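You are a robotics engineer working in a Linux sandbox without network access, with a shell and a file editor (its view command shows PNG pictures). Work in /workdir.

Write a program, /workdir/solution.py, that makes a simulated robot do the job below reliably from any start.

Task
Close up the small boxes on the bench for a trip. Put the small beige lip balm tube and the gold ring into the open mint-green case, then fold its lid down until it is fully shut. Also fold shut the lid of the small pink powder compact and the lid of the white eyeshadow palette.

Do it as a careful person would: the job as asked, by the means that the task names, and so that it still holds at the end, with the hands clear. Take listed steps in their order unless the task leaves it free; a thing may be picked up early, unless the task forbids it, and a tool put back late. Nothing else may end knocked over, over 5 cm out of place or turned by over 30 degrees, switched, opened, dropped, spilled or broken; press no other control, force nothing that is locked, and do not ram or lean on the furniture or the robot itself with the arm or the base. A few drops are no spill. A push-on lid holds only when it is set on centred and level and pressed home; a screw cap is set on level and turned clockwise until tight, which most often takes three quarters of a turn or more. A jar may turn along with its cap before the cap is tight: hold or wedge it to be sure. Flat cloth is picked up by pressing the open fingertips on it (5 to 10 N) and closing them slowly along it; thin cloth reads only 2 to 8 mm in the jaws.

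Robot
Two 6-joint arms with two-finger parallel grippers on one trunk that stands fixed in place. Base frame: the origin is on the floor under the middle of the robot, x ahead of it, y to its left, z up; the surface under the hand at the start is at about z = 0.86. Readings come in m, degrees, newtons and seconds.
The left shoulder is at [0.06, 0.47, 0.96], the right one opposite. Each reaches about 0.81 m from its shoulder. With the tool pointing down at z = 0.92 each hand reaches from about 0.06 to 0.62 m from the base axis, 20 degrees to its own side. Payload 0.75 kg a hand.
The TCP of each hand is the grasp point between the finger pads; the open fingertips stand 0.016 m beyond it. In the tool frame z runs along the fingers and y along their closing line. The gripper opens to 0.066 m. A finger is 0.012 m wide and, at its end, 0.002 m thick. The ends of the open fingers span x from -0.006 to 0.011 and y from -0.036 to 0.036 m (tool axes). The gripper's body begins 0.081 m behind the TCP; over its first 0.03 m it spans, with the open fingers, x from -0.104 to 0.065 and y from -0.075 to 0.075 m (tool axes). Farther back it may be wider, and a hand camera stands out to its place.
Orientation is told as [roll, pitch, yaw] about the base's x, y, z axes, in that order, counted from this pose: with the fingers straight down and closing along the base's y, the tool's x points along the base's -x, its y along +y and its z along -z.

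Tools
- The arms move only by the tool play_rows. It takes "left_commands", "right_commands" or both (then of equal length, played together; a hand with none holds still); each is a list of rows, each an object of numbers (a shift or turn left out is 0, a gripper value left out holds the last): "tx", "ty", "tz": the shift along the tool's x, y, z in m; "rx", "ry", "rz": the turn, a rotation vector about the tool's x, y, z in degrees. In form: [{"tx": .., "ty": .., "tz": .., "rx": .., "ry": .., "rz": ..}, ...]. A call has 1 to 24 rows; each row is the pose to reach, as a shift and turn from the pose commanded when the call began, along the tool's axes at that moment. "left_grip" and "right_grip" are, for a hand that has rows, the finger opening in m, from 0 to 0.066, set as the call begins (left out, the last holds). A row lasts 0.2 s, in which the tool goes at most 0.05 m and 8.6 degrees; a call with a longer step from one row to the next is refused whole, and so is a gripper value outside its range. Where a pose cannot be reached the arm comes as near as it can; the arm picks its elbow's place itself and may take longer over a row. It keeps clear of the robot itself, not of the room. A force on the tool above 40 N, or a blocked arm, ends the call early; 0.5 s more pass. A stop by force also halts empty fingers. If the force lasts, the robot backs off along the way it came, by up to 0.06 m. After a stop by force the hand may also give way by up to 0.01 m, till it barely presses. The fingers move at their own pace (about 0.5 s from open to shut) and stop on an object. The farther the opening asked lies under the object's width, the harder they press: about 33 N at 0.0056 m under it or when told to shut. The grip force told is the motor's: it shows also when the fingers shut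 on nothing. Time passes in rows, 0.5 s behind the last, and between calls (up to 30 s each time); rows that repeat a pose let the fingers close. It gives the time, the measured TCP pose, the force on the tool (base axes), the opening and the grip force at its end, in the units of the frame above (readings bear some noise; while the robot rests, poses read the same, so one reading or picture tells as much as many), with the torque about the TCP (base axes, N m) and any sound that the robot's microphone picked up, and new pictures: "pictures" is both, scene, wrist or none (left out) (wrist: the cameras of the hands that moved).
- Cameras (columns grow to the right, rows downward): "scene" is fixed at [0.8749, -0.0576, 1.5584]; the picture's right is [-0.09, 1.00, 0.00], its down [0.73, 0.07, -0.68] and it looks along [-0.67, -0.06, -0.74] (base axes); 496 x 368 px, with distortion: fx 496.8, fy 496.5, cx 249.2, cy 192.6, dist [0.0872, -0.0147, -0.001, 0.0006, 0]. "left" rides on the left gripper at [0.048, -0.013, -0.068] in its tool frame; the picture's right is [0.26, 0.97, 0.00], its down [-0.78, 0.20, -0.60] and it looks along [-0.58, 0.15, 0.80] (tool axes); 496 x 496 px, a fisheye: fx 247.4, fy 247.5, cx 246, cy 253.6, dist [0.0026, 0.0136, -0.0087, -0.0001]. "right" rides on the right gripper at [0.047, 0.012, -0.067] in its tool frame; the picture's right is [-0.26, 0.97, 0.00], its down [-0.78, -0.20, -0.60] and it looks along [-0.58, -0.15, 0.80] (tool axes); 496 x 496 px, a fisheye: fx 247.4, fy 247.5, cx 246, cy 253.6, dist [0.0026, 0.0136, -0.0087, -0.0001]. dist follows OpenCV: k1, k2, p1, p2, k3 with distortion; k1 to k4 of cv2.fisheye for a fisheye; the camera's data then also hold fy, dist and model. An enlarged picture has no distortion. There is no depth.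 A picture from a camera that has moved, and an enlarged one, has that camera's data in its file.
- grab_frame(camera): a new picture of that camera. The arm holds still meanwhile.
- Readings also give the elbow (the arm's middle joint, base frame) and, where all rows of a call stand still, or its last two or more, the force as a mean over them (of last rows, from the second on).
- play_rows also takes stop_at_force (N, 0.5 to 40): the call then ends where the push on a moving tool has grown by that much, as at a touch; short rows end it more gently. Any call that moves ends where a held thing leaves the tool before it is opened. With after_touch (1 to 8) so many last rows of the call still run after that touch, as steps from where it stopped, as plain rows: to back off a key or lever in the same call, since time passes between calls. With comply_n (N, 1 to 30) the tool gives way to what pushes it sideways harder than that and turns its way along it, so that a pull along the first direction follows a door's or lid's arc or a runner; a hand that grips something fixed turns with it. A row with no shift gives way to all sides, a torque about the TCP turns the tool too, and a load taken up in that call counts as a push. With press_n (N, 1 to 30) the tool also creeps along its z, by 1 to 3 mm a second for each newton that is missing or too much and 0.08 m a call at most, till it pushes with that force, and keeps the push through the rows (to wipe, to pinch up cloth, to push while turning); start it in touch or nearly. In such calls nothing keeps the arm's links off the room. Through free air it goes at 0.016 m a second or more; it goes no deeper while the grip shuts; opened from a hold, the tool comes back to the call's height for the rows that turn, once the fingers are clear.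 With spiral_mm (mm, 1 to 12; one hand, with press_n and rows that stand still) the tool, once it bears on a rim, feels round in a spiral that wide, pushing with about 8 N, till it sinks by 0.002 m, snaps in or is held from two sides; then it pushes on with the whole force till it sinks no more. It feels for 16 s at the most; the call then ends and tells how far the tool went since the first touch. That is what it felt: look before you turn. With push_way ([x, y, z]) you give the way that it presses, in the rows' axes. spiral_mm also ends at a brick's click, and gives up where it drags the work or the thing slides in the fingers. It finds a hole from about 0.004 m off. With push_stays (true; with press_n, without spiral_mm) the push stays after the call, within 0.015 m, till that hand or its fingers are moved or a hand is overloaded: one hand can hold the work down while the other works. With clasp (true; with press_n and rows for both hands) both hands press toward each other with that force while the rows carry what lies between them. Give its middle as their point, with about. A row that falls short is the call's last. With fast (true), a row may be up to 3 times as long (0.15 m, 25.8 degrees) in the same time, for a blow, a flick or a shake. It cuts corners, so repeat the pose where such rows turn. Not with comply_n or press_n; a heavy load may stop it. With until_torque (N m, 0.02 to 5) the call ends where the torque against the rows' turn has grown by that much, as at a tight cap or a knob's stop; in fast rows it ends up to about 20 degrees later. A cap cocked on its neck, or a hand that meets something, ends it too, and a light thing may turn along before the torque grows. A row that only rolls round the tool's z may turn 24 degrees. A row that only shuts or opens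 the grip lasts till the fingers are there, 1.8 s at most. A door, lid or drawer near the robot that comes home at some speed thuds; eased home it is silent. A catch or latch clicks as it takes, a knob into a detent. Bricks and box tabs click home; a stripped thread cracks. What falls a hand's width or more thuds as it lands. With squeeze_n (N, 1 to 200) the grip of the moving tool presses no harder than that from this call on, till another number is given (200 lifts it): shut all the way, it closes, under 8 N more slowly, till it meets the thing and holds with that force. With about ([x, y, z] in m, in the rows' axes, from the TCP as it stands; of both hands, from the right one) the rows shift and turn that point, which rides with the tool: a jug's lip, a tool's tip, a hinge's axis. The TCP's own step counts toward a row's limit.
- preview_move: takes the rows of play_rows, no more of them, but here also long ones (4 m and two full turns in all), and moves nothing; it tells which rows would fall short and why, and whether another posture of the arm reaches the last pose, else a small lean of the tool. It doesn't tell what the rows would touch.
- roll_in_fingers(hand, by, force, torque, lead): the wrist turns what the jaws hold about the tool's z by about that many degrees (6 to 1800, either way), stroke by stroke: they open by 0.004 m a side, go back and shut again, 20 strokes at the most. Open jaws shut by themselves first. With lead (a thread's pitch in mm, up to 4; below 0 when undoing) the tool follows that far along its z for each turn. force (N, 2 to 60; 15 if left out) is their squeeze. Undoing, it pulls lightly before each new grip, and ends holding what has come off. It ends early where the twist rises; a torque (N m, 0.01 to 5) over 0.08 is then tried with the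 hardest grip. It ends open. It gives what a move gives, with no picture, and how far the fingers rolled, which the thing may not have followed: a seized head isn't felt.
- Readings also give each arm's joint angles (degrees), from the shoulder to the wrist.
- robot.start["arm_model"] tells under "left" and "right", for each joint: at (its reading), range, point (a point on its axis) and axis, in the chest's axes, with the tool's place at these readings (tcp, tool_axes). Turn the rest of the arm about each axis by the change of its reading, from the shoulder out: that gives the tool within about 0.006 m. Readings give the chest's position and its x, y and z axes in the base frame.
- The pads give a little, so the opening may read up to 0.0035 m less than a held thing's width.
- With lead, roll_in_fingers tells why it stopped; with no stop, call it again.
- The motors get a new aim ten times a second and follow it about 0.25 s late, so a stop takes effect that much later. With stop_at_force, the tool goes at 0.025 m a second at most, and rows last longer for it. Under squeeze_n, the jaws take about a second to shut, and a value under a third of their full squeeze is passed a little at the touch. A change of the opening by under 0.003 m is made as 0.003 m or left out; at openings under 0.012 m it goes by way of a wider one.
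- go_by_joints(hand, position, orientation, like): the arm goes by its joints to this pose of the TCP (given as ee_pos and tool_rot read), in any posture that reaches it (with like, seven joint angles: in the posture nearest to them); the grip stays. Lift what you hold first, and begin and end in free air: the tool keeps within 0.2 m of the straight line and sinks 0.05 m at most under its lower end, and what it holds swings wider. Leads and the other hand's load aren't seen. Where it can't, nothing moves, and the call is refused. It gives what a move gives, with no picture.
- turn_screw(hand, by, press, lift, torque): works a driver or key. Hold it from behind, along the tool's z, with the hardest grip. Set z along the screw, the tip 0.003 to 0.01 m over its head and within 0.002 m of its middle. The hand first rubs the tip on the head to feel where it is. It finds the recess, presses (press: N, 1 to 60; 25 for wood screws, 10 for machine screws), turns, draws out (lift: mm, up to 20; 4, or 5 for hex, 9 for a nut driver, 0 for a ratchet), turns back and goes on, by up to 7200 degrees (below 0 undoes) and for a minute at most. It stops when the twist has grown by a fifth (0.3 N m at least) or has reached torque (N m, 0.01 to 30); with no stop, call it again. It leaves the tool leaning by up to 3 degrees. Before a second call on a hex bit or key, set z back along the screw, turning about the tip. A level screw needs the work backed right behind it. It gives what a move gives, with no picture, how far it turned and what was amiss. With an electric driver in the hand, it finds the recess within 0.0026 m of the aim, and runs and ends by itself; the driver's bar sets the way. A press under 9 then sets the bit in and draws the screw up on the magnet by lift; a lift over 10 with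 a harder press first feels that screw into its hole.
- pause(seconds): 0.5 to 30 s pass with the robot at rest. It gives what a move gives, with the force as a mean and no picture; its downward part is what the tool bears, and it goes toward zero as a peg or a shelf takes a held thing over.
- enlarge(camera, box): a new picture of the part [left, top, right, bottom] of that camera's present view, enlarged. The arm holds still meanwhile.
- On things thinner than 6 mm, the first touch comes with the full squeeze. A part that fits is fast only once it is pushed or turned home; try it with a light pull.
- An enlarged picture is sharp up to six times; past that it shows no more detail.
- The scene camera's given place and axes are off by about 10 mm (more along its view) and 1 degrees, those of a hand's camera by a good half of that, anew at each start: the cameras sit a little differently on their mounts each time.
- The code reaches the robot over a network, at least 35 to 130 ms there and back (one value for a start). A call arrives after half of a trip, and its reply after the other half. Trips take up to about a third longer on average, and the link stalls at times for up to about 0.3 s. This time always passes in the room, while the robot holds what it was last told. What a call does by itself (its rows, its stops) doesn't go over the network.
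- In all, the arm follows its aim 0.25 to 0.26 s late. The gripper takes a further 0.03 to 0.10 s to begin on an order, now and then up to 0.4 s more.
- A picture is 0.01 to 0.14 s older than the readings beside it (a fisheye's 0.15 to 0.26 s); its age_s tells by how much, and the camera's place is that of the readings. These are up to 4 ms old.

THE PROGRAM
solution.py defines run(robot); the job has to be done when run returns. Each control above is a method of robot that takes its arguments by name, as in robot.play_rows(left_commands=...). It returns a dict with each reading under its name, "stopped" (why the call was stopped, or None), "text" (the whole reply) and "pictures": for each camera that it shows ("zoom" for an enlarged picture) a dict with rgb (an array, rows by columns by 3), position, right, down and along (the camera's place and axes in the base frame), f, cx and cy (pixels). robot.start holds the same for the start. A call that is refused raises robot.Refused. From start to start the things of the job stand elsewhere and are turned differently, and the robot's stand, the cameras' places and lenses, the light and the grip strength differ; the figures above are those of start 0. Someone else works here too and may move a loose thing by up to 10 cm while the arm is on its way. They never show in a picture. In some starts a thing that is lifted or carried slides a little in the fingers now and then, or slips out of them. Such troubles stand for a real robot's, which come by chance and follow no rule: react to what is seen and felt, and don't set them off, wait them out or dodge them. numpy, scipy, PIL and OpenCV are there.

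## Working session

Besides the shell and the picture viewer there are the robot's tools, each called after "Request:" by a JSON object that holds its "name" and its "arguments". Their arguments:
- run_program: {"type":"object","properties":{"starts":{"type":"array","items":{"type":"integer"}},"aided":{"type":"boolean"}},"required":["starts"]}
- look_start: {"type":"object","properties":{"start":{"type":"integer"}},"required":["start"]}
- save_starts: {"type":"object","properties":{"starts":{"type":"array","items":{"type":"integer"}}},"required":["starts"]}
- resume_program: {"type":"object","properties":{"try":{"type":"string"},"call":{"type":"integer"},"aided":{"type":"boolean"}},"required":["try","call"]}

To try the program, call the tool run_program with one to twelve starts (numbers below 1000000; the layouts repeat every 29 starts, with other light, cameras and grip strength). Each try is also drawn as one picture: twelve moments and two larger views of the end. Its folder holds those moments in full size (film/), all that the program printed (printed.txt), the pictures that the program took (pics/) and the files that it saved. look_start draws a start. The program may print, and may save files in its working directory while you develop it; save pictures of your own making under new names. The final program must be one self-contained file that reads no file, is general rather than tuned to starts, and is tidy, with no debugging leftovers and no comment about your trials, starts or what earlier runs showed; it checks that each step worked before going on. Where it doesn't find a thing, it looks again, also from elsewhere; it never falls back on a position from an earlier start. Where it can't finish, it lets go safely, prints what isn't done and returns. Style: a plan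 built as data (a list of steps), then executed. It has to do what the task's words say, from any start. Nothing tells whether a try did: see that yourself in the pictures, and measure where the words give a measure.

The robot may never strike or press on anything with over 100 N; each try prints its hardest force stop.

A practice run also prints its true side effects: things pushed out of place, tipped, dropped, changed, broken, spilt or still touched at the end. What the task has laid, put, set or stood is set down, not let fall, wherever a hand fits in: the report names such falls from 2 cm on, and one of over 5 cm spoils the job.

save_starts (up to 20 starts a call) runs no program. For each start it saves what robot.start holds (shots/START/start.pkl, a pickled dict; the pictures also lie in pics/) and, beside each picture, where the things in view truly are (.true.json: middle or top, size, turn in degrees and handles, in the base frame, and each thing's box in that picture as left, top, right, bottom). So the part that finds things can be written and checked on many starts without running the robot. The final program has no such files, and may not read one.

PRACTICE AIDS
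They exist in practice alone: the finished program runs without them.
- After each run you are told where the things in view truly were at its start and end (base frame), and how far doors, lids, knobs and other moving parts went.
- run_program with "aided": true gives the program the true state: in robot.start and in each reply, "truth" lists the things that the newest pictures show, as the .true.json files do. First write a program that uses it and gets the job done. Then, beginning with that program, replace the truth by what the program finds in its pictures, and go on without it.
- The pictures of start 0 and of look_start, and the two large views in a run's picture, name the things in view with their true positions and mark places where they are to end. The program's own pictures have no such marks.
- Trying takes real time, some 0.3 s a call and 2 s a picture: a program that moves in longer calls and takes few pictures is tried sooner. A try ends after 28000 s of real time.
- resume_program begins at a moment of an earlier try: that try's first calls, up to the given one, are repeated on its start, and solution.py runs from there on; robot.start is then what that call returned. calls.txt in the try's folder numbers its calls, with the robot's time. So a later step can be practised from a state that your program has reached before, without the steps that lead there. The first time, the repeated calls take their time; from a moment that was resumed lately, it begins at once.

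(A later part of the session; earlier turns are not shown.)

Request:
{"name": "run_program", "arguments": {"starts": [0,1,16], "aided": true}}

```text
start 0: the program ran to its end; ended at 370 s after 223 calls; force stops 0; side effects: none; picture: runs/018_start0/film.png
truly, at the start (base frame, m): lip balm tube middle [0.4, -0.182, 0.87], turned -90.0 degrees; denture case middle [0.5, -0.1, 0.88], turned -90.0 degrees; ring middle [0.408, -0.02, 0.863], turned -90.0 degrees; denture case lid middle [0.548, -0.1, 0.938], turned to 100.0 degrees (shut 0.0, open 105.0); pink powder compact lid middle [0.539, -0.3, 0.901], turned to 100.0 degrees (shut 0.0, open 115.0); white eyeshadow palette lid middle [0.544, 0.1, 0.905], turned to 100.0 degrees (shut 0.0, open 115.0); powder compact middle [0.5, -0.3, 0.865], turned -90.0 degrees; eyeshadow palette middle [0.5, 0.1, 0.865], turned -90.0 degrees; gel brush middle [0.625, -0.345, 0.865], turned -86.0 degrees; measuring jug middle [0.668, -0.171, 0.925], turned -120.0 degrees; straightening brush middle [0.649, 0.075, 0.877], turned -84.0 degrees
truly, at the end (base frame, m): denture case middle [0.5, -0.104, 0.88], turned -91.0 degrees; denture case lid middle [0.499, -0.104, 0.904], turned to -0.0 degrees (shut 0.0, open 105.0); pink powder compact lid middle [0.497, -0.303, 0.873], turned to -0.0 degrees (shut 0.0, open 115.0); white eyeshadow palette lid middle [0.499, 0.098, 0.873], turned to -0.0 degrees (shut 0.0, open 115.0); powder compact middle [0.498, -0.303, 0.865], turned -88.0 degrees; gel brush middle [0.625, -0.345, 0.865], turned -86.0 degrees; curling wand middle [0.645, 0.435, 0.877], turned 93.0 degrees
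truly, parts that move: denture case lid turns from 0 (shut) to 105 (open) degrees: 100 at the start, -0 to 100.1 on the way, -0 at the end; pink powder compact lid turns from 0 (shut) to 115 (open) degrees: 100 at the start, -0 to 100 on the way, -0 at the end; white eyeshadow palette lid turns from 0 (shut) to 115 (open) degrees: 100 at the start, -0 to 100 on the way, -0 at the end; curling wand switch slides from 0 (shut) to 12 (open) mm: -0 at the start, -0 to -0 on the way, -0 at the end; straightening brush switch slides from 0 (shut) to 12 (open) mm: 0 at the start, 0 to 0 on the way, 0 at the end; ultrasonic cleaner lid turns from 0 (shut) to 100 (open) degrees: -0 at the start, -0 to -0 on the way, -0 at the end; ultrasonic start button slides from 0 (shut) to 3 (open) mm: -0 at the start, -0 to -0 on the way, -0 at the end; wax warmer dial turns from 0 (shut) to 140 (open) degrees: 0 at the start, 0 to 0 on the way, 0 at the end
shut the case: the mint-green case is not where it was
All done.

start 1: the program ran to its end; ended at 363 s after 233 calls; force stops 0; side effects: none; picture: runs/018_start1/film.png
truly, at the start (base frame, m): lip balm tube middle [0.25, -0.182, 0.87], turned -90.0 degrees; denture case middle [0.35, -0.1, 0.88], turned -90.0 degrees; ring middle [0.258, -0.02, 0.863], turned -90.0 degrees; denture case lid middle [0.398, -0.1, 0.938], turned to 100.0 degrees (shut 0.0, open 105.0); pink powder compact lid middle [0.389, -0.3, 0.901], turned to 100.0 degrees (shut 0.0, open 115.0); white eyeshadow palette lid middle [0.394, 0.1, 0.905], turned to 100.0 degrees (shut 0.0, open 115.0); powder compact middle [0.35, -0.3, 0.865], turned -90.0 degrees; eyeshadow palette middle [0.35, 0.1, 0.865], turned -90.0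 degrees; gel brush middle [0.475, -0.345, 0.865], turned -86.0 degrees; measuring jug middle [0.518, -0.171, 0.925], turned -120.0 degrees; honey wax tin middle [0.571, -0.344, 0.89], turned -110.0 degrees; straightening brush middle [0.499, 0.075, 0.877], turned -84.0 degrees; nail tip stand middle [0.5, -0.52, 0.873], turned -90.0 degrees; nail gel pot middle [0.63, -0.425, 0.871], turned -90.0 degrees; nail tip stand middle [0.59, -0.51, 0.873], turned -86.0 degrees; buffing bit middle [0.503, -0.605, 0.871], turned to 0.0 degrees (shut 0.0, open 360.0)
truly, at the end (base frame, m): lip balm tube middle [0.25, -0.182, 0.87], turned -90.0 degrees; denture case middle [0.35, -0.105, 0.88], turned -90.0 degrees; ring middle [0.353, -0.085, 0.867], turned -90.0 degrees; denture case lid middle [0.398, -0.105, 0.938], turned to 100.1 degrees (shut 0.0, open 105.0); pink powder compact lid middle [0.343, -0.299, 0.873], turned to -0.0 degrees (shut 0.0, open 115.0); white eyeshadow palette lid middle [0.345, 0.102, 0.873], turned to -0.0 degrees (shut 0.0, open 115.0); powder compact middle [0.344, -0.299, 0.865], turned -89.0 degrees; curling wand middle [0.495, 0.435, 0.877], turned 93.0 degrees; gel brush middle [0.475, -0.345, 0.865], turned -86.0 degrees; nail tip stand middle [0.5, -0.52, 0.873], turned -90.0 degrees; buffing bit middle [0.503, -0.605, 0.871], turned to 0.0 degrees (shut 0.0, open 360.0); honey wax tin middle [0.571, -0.344, 0.89], turned -110.0 degrees; nail tip stand middle [0.59, -0.51, 0.873], turned -86.0 degrees; measuring jug middle [0.518, -0.171, 0.925], turned -120.0 degrees; eyeshadow palette middle [0.346, 0.102, 0.865], turned -90.0 degrees; nail gel pot middle [0.63, -0.425, 0.871], turned -90.0 degrees
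truly, parts that move: denture case lid turns from 0 (shut) to 105 (open) degrees: 100 at the start, 100 to 100.1 on the way, 100.1 at the end; pink powder compact lid turns from 0 (shut) to 115 (open) degrees: 100 at the start, -0 to 100 on the way, -0 at the end; white eyeshadow palette lid turns from 0 (shut) to 115 (open) degrees: 100 at the start, -0 to 101.3 on the way, -0 at the end; buffing bit turns from 0 (shut) to 360 (open) degrees: 0 at the start, 0 to 0 on the way, 0 at the end; ultrasonic start button slides from 0 (shut) to 3 (open) mm: -0 at the start, -0 to -0 on the way, -0 at the end; curling wand switch slides from 0 (shut) to 12 (open) mm: -0 at the start, -0 to -0 on the way, -0 at the end; straightening brush switch slides from 0 (shut) to 12 (open) mm: 0 at the start, 0 to 0 on the way, 0 at the end; nail buffer switch slides from 0 (shut) to 12 (open) mm: 0 at the start, 0 to 0 on the way, 0 at the end
put the lip balm tube into the case: the lip balm tube is not where it was
put the lip balm tube into the case: the lip balm tube is not where it was
put the lip balm tube into the case: the lip balm tube is not where it was
put the lip balm tube into the case: the lip balm tube is not where it was
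put the lip balm tube into the case: the lip balm tube is not where it was
put the lip balm tube into the case: the lip balm tube is not where it was
put the lip balm tube into the case: the lip balm tube is not where it was
Not done: put the lip balm tube into the case; shut the case

start 16: the program ran to its end; ended at 284 s after 203 calls; force stops 0; side effects: none; picture: runs/018_start16/film.png
truly, at the start (base frame, m): lip balm tube middle [0.3, 0.018, 0.87], turned -90.0 degrees; denture case middle [0.4, 0.1, 0.88], turned -90.0 degrees; ring middle [0.308, 0.18, 0.863], turned -90.0 degrees; denture case lid middle [0.448, 0.1, 0.938], turned to 100.0 degrees (shut 0.0, open 105.0); pink powder compact lid middle [0.439, -0.1, 0.901], turned to 100.0 degrees (shut 0.0, open 115.0); white eyeshadow palette lid middle [0.444, 0.3, 0.905], turned to 100.0 degrees (shut 0.0, open 115.0); eyeshadow palette middle [0.4, 0.3, 0.865], turned -90.0 degrees; powder compact middle [0.4, -0.1, 0.865], turned -90.0 degrees; straightening brush middle [0.549, 0.275, 0.877], turned -84.0 degrees; measuring jug middle [0.568, 0.03, 0.925], turned -120.0 degrees; gel brush middle [0.525, -0.145, 0.865], turned -86.0 degrees; heated roller middle [0.65, 0.37, 0.891], turned -90.0 degrees; heated roller middle [0.67, 0.32, 0.891], turned -90.0 degrees; pendant middle [0.655, 0.21, 0.864], turned 82.0 degrees; honey wax tin middle [0.621, -0.144, 0.89], turned -110.0 degrees
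truly, at the end (base frame, m): denture case middle [0.398, 0.102, 0.88], turned -90.0 degrees; denture case lid middle [0.397, 0.102, 0.904], turned to -0.0 degrees (shut 0.0, open 105.0); pink powder compact lid middle [0.394, -0.1, 0.873], turned to -0.0 degrees (shut 0.0, open 115.0); white eyeshadow palette lid middle [0.395, 0.303, 0.873], turned to -0.0 degrees (shut 0.0, open 115.0); eyeshadow palette middle [0.396, 0.303, 0.865], turned -89.0 degrees; nail buffer middle [0.539, -0.485, 0.872], turned 80.0 degrees; straightening brush switch middle [0.544, 0.33, 0.89], slid to 0.0 (shut 0.0, open 0.012); buffing bit middle [0.553, -0.405, 0.871], turned to 0.0 degrees (shut 0.0, open 360.0); nail tip stand middle [0.55, -0.32, 0.873], turned -90.0 degrees; straightening brush middle [0.549, 0.275, 0.877], turned -84.0 degrees; curling wand middle [0.545, 0.635, 0.877], turned 93.0 degrees; nail polish cap middle [0.63, -0.51, 0.919], turned -74.0 degrees; powder compact middle [0.395, -0.1, 0.865], turned -88.0 degrees; nail polish bottle middle [0.63, -0.51, 0.883], turned -74.0 degrees; nail polish cap middle [0.66, -0.46, 0.919], turned -91.0 degrees; heated roller middle [0.65, 0.37, 0.891], turned -90.0 degrees
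truly, parts that move: denture case lid turns from 0 (shut) to 105 (open) degrees: 100 at the start, -0 to 100.1 on the way, -0 at the end; pink powder compact lid turns from 0 (shut) to 115 (open) degrees: 100 at the start, -0 to 100 on the way, -0 at the end; white eyeshadow palette lid turns from 0 (shut) to 115 (open) degrees: 100 at the start, -0 to 100 on the way, -0 at the end; buffing bit turns from 0 (shut) to 360 (open) degrees: 0 at the start, 0 to 0 on the way, 0 at the end; ultrasonic cleaner lid turns from 0 (shut) to 100 (open) degrees: -0 at the start, -0 to -0 on the way, -0 at the end; ultrasonic start button slides from 0 (shut) to 3 (open) mm: -0 at the start, -0 to -0 on the way, -0 at the end; straightening brush switch slides from 0 (shut) to 12 (open) mm: 0 at the start, 0 to 0 on the way, 0 at the end; curling wand switch slides from 0 (shut) to 12 (open) mm: -0 at the start, -0 to -0 on the way, -0 at the end
All done.
```

```bash
cd /workdir && wc -l src/*.py && cat src/00_head.py src/10_geometry.py src/20_things.py
```

```text
    5 src/00_head.py
  135 src/10_geometry.py
  102 src/20_things.py
  198 src/30_vision.py
  180 src/40_bench.py
  205 src/50_arm.py
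  326 src/60_work.py
   48 src/70_plan.py
 1199 total
"""Puts the lip balm tube and the ring into the case, then shuts the case, the compact and the palette.

The things are found by fitting their outlines to the hand cameras' pictures. The same fits tell how far the arms'
joints are from their readings, and every contact is preceded by a look from the posture in which it is made.
"""
from contextlib import suppress
from dataclasses import dataclass
from functools import lru_cache
from itertools import product
from typing import Callable

import cv2
import numpy as np
from scipy.ndimage import gaussian_filter1d, map_coordinates
from scipy.spatial.transform import Rotation

MM = 0.001
X, Y, Z = np.eye(3)


class Trouble(Exception):
    """A step cannot go on as it was planned."""


class OutOfReach(Trouble):
    """Neither hand can take the poses that are needed."""


# ---------------------------------------------------------------- geometry

def unit(vectors):
    return vectors / np.linalg.norm(vectors, axis=-1, keepdims=True)


def turn(axis, degrees):
    return cv2.Rodrigues(np.radians(degrees) * np.asarray(axis, float))[0]


def frame(rotation=np.eye(3), origin=(0, 0, 0)):
    pose = np.eye(4)
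    pose[:3, :3], pose[:3, 3] = rotation, origin
    return pose


def nudge(six):
    """The pose of a shift (m) and a rotation vector (degrees)."""
    return frame(turn(six[3:], 1), six[:3])


def step_between(start, end):
    """Shift and rotation vector from one pose to another, in the first one's axes."""
    step = np.linalg.inv(start) @ end
    return np.r_[step[:3, 3], Rotation.from_matrix(step[:3, :3]).as_rotvec(degrees=True)]


def way_through(waypoints, pace):
    """Poses along straight lines from the first waypoint on, at most `pace` metres and 8 degrees apart."""
    poses = []
    for start, end in zip(waypoints, waypoints[1:]):
        step = step_between(start, end)
        count = int(max(np.linalg.norm(step[:3]) / pace, np.linalg.norm(step[3:]) / 8)) + 1
        poses += [start @ nudge(step * (k + 1) / count) for k in range(count)]
    return poses


def place(pose, points):
    return np.asarray(points) @ pose[:3, :3].T + pose[:3, 3]


def shifted(pose, by):
    return frame(origin=by) @ pose


def attitude(heading, lean=0, side=0):
    """The tool's axes when it faces a heading and its fingers lean forward and to the left."""
    return turn(Z, heading) @ turn(X, side) @ turn(Y, -lean) * (-1, 1, -1)


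def posed(rotation, point, at):
    """The pose, turned so, that puts one of its own points at a place."""
    return frame(rotation, at - rotation @ point)


def resting(pose, points, height):
    """The pose, raised or lowered until the lowest of its points is at this height."""
    return shifted(pose, Z * (height - place(pose, points)[:, 2].min()))


def plate(length, width, radius, height):
    """The rim of a level rectangle with rounded corners."""
    angles = np.concatenate([np.linspace(0, np.pi / 2, 5) + k * np.pi / 2 for k in range(4)])
    corners = np.repeat([(1, 1), (-1, 1), (-1, -1), (1, -1)], 5, axis=0)
    rim = corners * (length / 2 - radius, width / 2 - radius) + radius * np.c_[np.cos(angles), np.sin(angles)]
    return np.c_[rim, np.full(len(rim), height)]


def slab(length, width, radius, bottom, top, fillets):
    """Points that span a block with rounded corners and filleted lower and upper edges."""
    layers = []
    for angle in np.linspace(0, np.pi / 2, 4):
        for fillet, level, inward in zip(fillets, (bottom, top), (1, -1)):
            inset = fillet * (1 - np.cos(angle))
            layers.append(plate(length - 2 * inset, width - 2 * inset, max(radius - inset, 0.01),
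                                level + inward * fillet * (1 - np.sin(angle))))
    return np.vstack(layers)


def rod(width, depth, start, end, height):
    """Points that span a round or oval rod lying along x."""
    angles = np.linspace(0, 2 * np.pi, 20, endpoint=False)
    return np.array([(x, width / 2 * np.cos(angle), height + depth / 2 * np.sin(angle))
                     for x in (start, end) for angle in angles])


class Silhouette:
    """The outline of a convex solid as seen from an eye."""

    def __init__(self, points, eye):
        ahead = unit(unit(points - eye).mean(axis=0))
        across = unit(np.cross(ahead, np.eye(3)[np.abs(ahead).argmin()]))
        rays = (points - eye) @ np.c_[across, np.cross(ahead, across), ahead]
        flat = (1000 * rays[:, :2] / np.maximum(rays[:, 2:], 1e-4)).astype(np.float32)
        self.eye = eye
        self.corners = points[cv2.convexHull(flat, returnPoints=False)[:, 0]]
        self.edges = np.roll(self.corners, -1, axis=0) - self.corners
        self.outward = unit(np.cross(self.edges, self.corners - eye) + 1e-15)

    def samples(self, spacing):
        """Points along the outline, `spacing` radians apart, and the outward direction at each."""
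        rays = unit(self.corners - self.eye)
        spans = np.linalg.norm(np.roll(rays, -1, axis=0) - rays, axis=1)
        ends = np.r_[0, np.cumsum(spans)]
        along = np.arange(min(spacing, ends[-1]) / 2, ends[-1], spacing)
        edge = np.searchsorted(ends, along) - 1
        share = (along - ends[edge]) / spans[edge]
        return self.corners[edge] + self.edges[edge] * share[:, None], self.outward[edge]

    def covers(self, points):
        return ((points - self.eye) @ self.outward.T).max(axis=1) < 0


# ---------------------------------------------------------------- the things and their shapes

@dataclass
class Part:
    """A convex piece of a thing, and the colour cue by which it stands out from what is round it."""
    points: np.ndarray
    cue: str
    on_lid: bool = False
    solid: bool = True
    radius: float = 0.0
    wall: float = np.inf
    shaded_end: int = 0

    def lit_edge(self, points, eye):
        """Outline points moved, on an end face that is in sight and in shade, to that face's upper rim."""
        end = (self.points[:, 0] * self.shaded_end).max()
        on_face = (points[:, 0] * self.shaded_end > end - 1e-6) & (eye[0] * self.shaded_end > end)
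        across = 2 * self.points[:, 1:].mean(axis=0) - points[:, 1:]
        return np.where(on_face[:, None], np.c_[points[:, 0], across], points)

    def distance(self, points):
        """How far points are from it, taken as a block with rounded corners, or as that block's wall."""
        low, high = self.points.min(axis=0), self.points.max(axis=0)
        beyond = np.abs(points - (low + high) / 2) - (high - low) / 2
        corner = beyond[:, :2] + self.radius
        level = np.linalg.norm(np.maximum(corner, 0), axis=1) + np.minimum(corner.max(axis=1), 0) - self.radius
        return np.max([level, -level - self.wall, beyond[:, 2]], axis=0)


@dataclass(eq=False)
class Thing:
    """Its place is x, y, heading and the angle of its lid, if it has one; the hinge is on its +x side."""
    name: str
    size: np.ndarray
    parts: list
    sign: str
    lid_top: float = 0.0
    grasps: tuple = ()

    @property
    def pivot(self):
        return self.size * (0.5, 0, 1)

    @property
    def points(self):
        return np.vstack([part.points for part in self.parts if part.solid and not part.on_lid])

    def frames(self, where, bench):
        """The poses of its body and of its lid."""
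        body = frame(turn(Z, where[2]), (where[0], where[1], bench))
        return body, body @ frame(turn(Y, where[3]), self.pivot)


def make_box(name, size, radius, fillets, lid, cue, sign, inlays=(), wall=np.inf):
    """A box with a flat lid, from measures in mm."""
    length, width, height = size
    lid_length, lid_width, lid_bottom, lid_top = lid
    cover = slab(lid_length, lid_width, 2.3, lid_bottom, lid_top, (1.8, 1.8)) - (length / 2 + 2, 0, 0)
    parts = [Part(MM * slab(length, width, radius, 0, height, fillets), cue, radius=MM * radius, wall=MM * wall),
             Part(MM * cover, cue, on_lid=True)]
    parts += [Part(MM * plate(*shape, height), shade, solid=False) for shape, shade in inlays]
    return Thing(name, MM * np.array(size), parts, sign, MM * lid_top)


CASE = make_box('mint-green case', (75, 105, 40), 14, (7.7, 0.9), (77.2, 107, 0.8, 7.5), 'green', 'green', wall=3)
COMPACT = make_box('pink powder compact', (62, 66, 10), 3.4, (3.5, 2.9), (63, 65.5, 0, 5.3), 'pink', 'pink',
                   [((53.5, 57.7, 0.1), 'dark'), ((41.6, 44.3, 4.6), 'light')])
PALETTE = make_box('white eyeshadow palette', (70, 125, 10), 4, (4.4, 1.7), (71.5, 124.3, 0, 5.3), 'pale', 'pale',
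                   [((61.2, 116.5, 0.1), 'dark')])
TUBE = Thing('lip balm tube', MM * np.array((52, 23, 20)),
             [Part(MM * rod(21.3, 20, -25.1, 5.9, 10), 'beige', shaded_end=-1),
              Part(MM * rod(18.4, 17.4, 5.9, 25.1, 10), 'beige', shaded_end=1)], 'beige', grasps=(0, 180))
RING = Thing('gold ring', MM * np.array((26, 22, 6)),
             [Part(MM * slab(23, 23, 11.5, 1.3, 4.7, (1.5, 1.5)), 'gold'),
              Part(MM * plate(13.6, 13.6, 6.8, 3), 'not gold', solid=False),
              Part(MM * (slab(5.6, 5.6, 2.8, 0.2, 5.8, (2.6, 2.6)) + (13, 0, 0)), 'red')], 'gold',
             grasps=(0, 20, -20, 40, -40, 180, 160, -160, 140, -140))
BOXES = (CASE, COMPACT, PALETTE)
THINGS = BOXES + (TUBE, RING)

# The gripper, in tool axes and mm. A finger's sections are (z, x from, x to, y from, y to), with y counted
# outward from half the opening; the undersides of the body and the cameras are (z, x from, x to, half width).
FINGER_SECTIONS = ((16, -1.25, 8.1, 0, 2.1), (-29, -16.8, 17.8, 4.1, 19.9), (-52, -29, 30, 6, 27),
                   (-74, -29, 30, 6, 27))
UNDERSIDES = ((-69, 38, 65, 30), (-74, -20, 20, 76), (-88, -40, 65, 25), (-97, -107, 65, 25))
TIP = MM * np.array((3.4, 0, 16))
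WIDE_OPEN = 0.066


def finger(side, opening, sections=FINGER_SECTIONS[:3]):
    return np.array([(MM * x, side * (MM * y + opening / 2), MM * z)
                     for z, *spans in sections for x in spans[:2] for y in spans[2:]])


@lru_cache
def gripper(opening):
    """Points all over the gripper."""
    sections = [section for pair in zip(FINGER_SECTIONS, FINGER_SECTIONS[1:]) for section in np.linspace(*pair, 12)]
    body = [(x, y, z) for z, back, front, half in UNDERSIDES
            for x in np.linspace(back, front, (front - back) // 6) for y in np.linspace(-half, half, 7)]
    return np.vstack([finger(1, opening, sections), finger(-1, opening, sections), MM * np.array(body)])
```

```bash
cd /workdir && cat src/30_vision.py
```

```text
# ---------------------------------------------------------------- pictures

@dataclass
class Outline:
    """Points on a thing's expected edges, with the part, pixel, outward normal and cue of each."""
    points: np.ndarray
    part: np.ndarray
    on_lid: np.ndarray
    pixels: np.ndarray
    normals: np.ndarray
    cues: np.ndarray

    def only(self, keep):
        return Outline(*(column[keep] for column in vars(self).values()))

    def __len__(self):
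        return len(self.points)


class Picture:
    """A hand camera's picture: its lens, and colour cues taken relative to the bench's wood."""

    CUES = ('green', 'pale', 'pink', 'beige', 'gold', 'not gold', 'red', 'light', 'dark', 'finger')
    WIDEST = np.radians(60)

    def __init__(self, shot):
        self.rgb = np.asarray(shot['rgb'], np.float32)
        self.focal = np.array((shot['f'], shot['fy']))
        self.centre = np.array((shot['cx'], shot['cy']))
        self.lens = np.r_[np.asarray(shot['dist'])[::-1], 1]
        axes = Rotation.from_matrix(np.c_[shot['right'], shot['down'], shot['along']])
        self.stated = frame(axes.as_matrix(), shot['position'])
        rows, columns = np.indices(self.rgb.shape[:2])
        self.clear = np.hypot(columns - self.centre[0], rows - self.centre[1]) < self.WIDEST * shot['f']

        smooth = cv2.GaussianBlur(self.rgb, (0, 0), 0.7) + 4
        redness, blueness = (np.log(smooth[..., k] / smooth[..., 1]) for k in (0, 2))
        wooden = (redness > 0.12) & (redness < 0.5) & (blueness < -0.2) & (smooth[..., 1] > 60) & self.clear
        wood = np.median(self.rgb[wooden if wooden.any() else self.clear], axis=0)
        r, g, b = np.moveaxis(self.rgb / wood, 2, 0)
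        self.redness = redness - np.log((wood[0] + 4) / (wood[1] + 4))
        self.blueness = blueness - np.log((wood[2] + 4) / (wood[1] + 4))
        self.light = (r + g + b) / 3
        pale = (self.blueness + 0.1 * np.log(self.light + 0.02)) / 0.22
        pink = (self.blueness + 0.6 * self.redness + 0.1 * np.log(self.light + 0.02)) / 0.18
        beige = (b - (r + g) / 2 + 0.3 * self.light) / 0.2
        gold = np.minimum((self.redness / 2 - self.blueness) / 0.25, 1.2)
        self.cues = np.float32([(g - r) / 0.45, pale, pink, beige, gold, -gold, self.redness / 0.4,
                                self.light / 0.5, -self.light / 0.5, -np.minimum(self.light, 0.75) / 0.3])

    def project(self, camera, points):
        rays = (np.asarray(points) - camera[:3, 3]) @ camera[:3, :3]
        aside = np.linalg.norm(rays[..., :2], axis=-1, keepdims=True) + 1e-12
        angle = np.arctan2(aside, rays[..., 2:])
        bend = np.polyval(self.lens, np.minimum(angle, 1.3) ** 2)
        return self.centre + self.focal * rays[..., :2] * angle * bend / aside

    def ray(self, camera, pixel):
        offset = (pixel - self.centre) / self.focal
        angles = np.linspace(0, 1.3, 60)
        angle = np.interp(np.linalg.norm(offset), angles * np.polyval(self.lens, angles ** 2), angles)
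        return camera[:3, :3] @ np.r_[np.sin(angle) * unit(offset + 1e-12), np.cos(angle)]

    def lookup(self, image, pixels, *channel):
        columns = np.clip(np.rint(pixels[..., 0]).astype(int), 0, self.rgb.shape[1] - 1)
        rows = np.clip(np.rint(pixels[..., 1]).astype(int), 0, self.rgb.shape[0] - 1)
        return image[(*channel, rows, columns)]

    def shows(self, pixels):
        inside = (pixels > 3).all(axis=-1) & (pixels < np.array(self.rgb.shape[1::-1]) - 4).all(axis=-1)
        return inside & self.lookup(self.clear, pixels)

    def hide(self, camera, solid):
        """Leaves out what lies behind a solid, such as a finger."""
        rim = self.project(camera, Silhouette(solid, camera[:3, 3]).samples(0.01)[0])
        mask = cv2.fillPoly(np.zeros(self.clear.shape, np.uint8), [np.int32(np.rint(rim))], 1)
        self.clear &= cv2.dilate(mask, np.ones((9, 9), np.uint8)) == 0

    def outline(self, camera, parts, frames, spacing=0.011):
        """The edges of these parts that no other of them hides or runs into."""
        eye = camera[:3, 3]
        shapes = [Silhouette(place(frames[part.on_lid], part.points), eye) for part in parts]
        lid_between = (place(np.linalg.inv(frames[1]), eye)[2] > 0)
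        columns = []
        for number, (part, shape) in enumerate(zip(parts, shapes)):
            points, outward = shape.samples(spacing)
            beside = points + outward * 0.014 * np.linalg.norm(points - eye, axis=1, keepdims=True)
            keep = np.ones(len(points), bool)
            for other, cover in zip(parts, shapes):
                merges = part.solid and other.solid and other is not part and other.cue == part.cue
                if merges or (not part.solid and other.on_lid and lid_between):
                    keep &= ~cover.covers(points) & ~cover.covers(beside)
            into_part = np.linalg.inv(frames[part.on_lid])
            own = part.lit_edge(place(into_part, points), place(into_part, eye))
            points = place(frames[part.on_lid], own)
            pixels = self.project(camera, points)
            along = self.project(camera, points + 1e-4 * np.cross(outward, unit(points - eye))) - pixels
            normals = unit(along[:, ::-1] * (-1, 1))
            columns.append([column[keep] for column in (
                own, np.full(len(own), number), np.full(len(own), part.on_lid), pixels, normals,
                np.full(len(own), self.CUES.index(part.cue)))])
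        return Outline(*map(np.concatenate, zip(*columns)))

    def best_shift(self, outline, reach):
        """How well the outline matches at its best shift of up to `reach` pixels, and that shift."""
        length = len(outline)
        outline = outline.only(np.linspace(0, len(outline) - 1, min(len(outline), 110)).astype(int))
        steps = np.arange(-reach, reach + 1, 2)
        shifts = np.stack(np.meshgrid(steps, steps), axis=-1).reshape(-1, 1, 2)
        pixels = outline.pixels + shifts
        inner, outer = (self.lookup(self.cues, pixels + side * outline.normals, outline.cues) for side in (-2, 2))
        match = length * (self.shows(pixels) * (np.clip(inner - outer, -0.3, 1) - 0.2)).mean(axis=1)
        return match.max(), shifts[match.argmax(), 0]

    def edges(self, outline, reach):
        """For each point of an outline, the pixel of the strongest edge near it, and whether there is one."""
        offsets = np.arange(-reach - 3, reach + 3.1, 0.5)
        pixels = outline.pixels[:, None] + outline.normals[:, None] * offsets[:, None]
        channel = np.broadcast_to(outline.cues[:, None], pixels.shape[:2])
        profile = map_coordinates(self.cues, [channel, pixels[..., 1], pixels[..., 0]], order=1, mode='nearest')
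        fall = -7 * gaussian_filter1d(profile, 2, axis=1, order=1)
        nearness = np.exp(-0.5 * (offsets / reach) ** 2) * (np.abs(offsets) <= reach)
        peak = np.clip((fall * nearness).argmax(axis=1), 1, len(offsets) - 2)
        before, top, after = (fall[np.arange(len(peak)), peak + k] for k in (-1, 0, 1))
        between = np.clip((before - after) / np.minimum(2 * (before - 2 * top + after), -1e-6), -1, 1)
        found = outline.pixels + outline.normals * (offsets[peak] + between / 2)[:, None]
        return found, (top > 0.25) & (top >= np.maximum(before, after)) & self.shows(found)

    def sign_map(self, sign):
        """Where the picture has the colour that gives a thing away."""
        blur = cv2.GaussianBlur(self.light, (0, 0), 8)
        return self.clear & {
            'green': (self.redness < -0.38) & (self.blueness < 0.4) & (self.light > 0.4),
            'pink': (self.blueness > 0.14) & (self.blueness < 0.42) & (self.redness > -0.09) & (self.light > 0.6),
            'pale': (self.blueness > 0.2) & (self.redness > -0.3) & (self.redness < 0.2),
            'beige': (self.blueness > 0.1) & (self.redness > -0.3) & (self.light > np.maximum(blur + 0.08, 0.9)),
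            'gold': self.blueness - cv2.GaussianBlur(self.blueness, (0, 0), 8) < -0.13,
        }[sign]


@dataclass
class Fit:
    """An estimate after a picture, and how far it is from the one before, in squared standard deviations.

    For each part it counts the outline's points: all of them, those in view, and those that lie on an edge.
    """
    mean: np.ndarray
    cov: np.ndarray
    surprise: float
    expected: np.ndarray
    seen: np.ndarray
    hits: np.ndarray

    @property
    def share(self):
        return self.hits.sum() / max(self.seen.sum(), 1)

    @property
    def evidence(self):
        return 2 * self.hits.sum() - self.seen.sum()


def fit(picture, mean, cov, active, scene, parts, start, reaches, wanted=None):
    """Moves a Gaussian estimate, from `start` on, until the parts' outline lies on the picture's edges.

    `scene(state)` gives the camera's pose and the parts' frames; only the `active` entries bear on it.
    """
    def misfit(state, outline, found):
        camera, frames = scene(state)
        points = np.where(outline.on_lid[:, None], place(frames[1], outline.points), place(frames[0], outline.points))
        return ((picture.project(camera, points) - found) * outline.normals).sum(axis=1)

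    prior = np.linalg.inv(cov[np.ix_(active, active)])
    state = start.copy()
    for reach in reaches:
        camera, frames = scene(state)
        whole = picture.outline(camera, parts, frames)
        outline = whole.only(picture.shows(whole.pixels) & (wanted(whole) if wanted else True))
        if len(outline) < 12:
            return Fit(mean, cov, np.inf, *np.zeros((3, len(parts))))
        found, usable = picture.edges(outline, reach)
        errors = misfit(state, outline, found)
        slopes = np.transpose([(misfit(state + 1e-5 * np.eye(len(state))[k], outline, found) - errors) / 1e-5
                               for k in active])
        step = np.zeros(len(active))
        for _ in range(4):
            weights = usable / (1 + ((errors + slopes @ step) / max(reach / 4, 0.6)) ** 2) / max(reach / 3, 1.2) ** 2
            information = prior + slopes.T @ (slopes * weights[:, None])
            step = -np.linalg.solve(information, prior @ (state - mean)[active] + slopes.T @ (weights * errors))
        state[active] += step
    hits = usable & (np.abs(errors + slopes @ step) < 1.5)
    change = (state - mean)[active]
    gain = cov[:, active] @ prior
    cov = cov - gain @ (cov[np.ix_(active, active)] - np.linalg.inv(information)) @ gain.T
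    counts = [np.bincount(numbers, minlength=len(parts)) for numbers in (whole.part, outline.part, outline.part[hits])]
    return Fit(mean + gain @ change, (cov + cov.T) / 2, change @ prior @ change, *counts)
```

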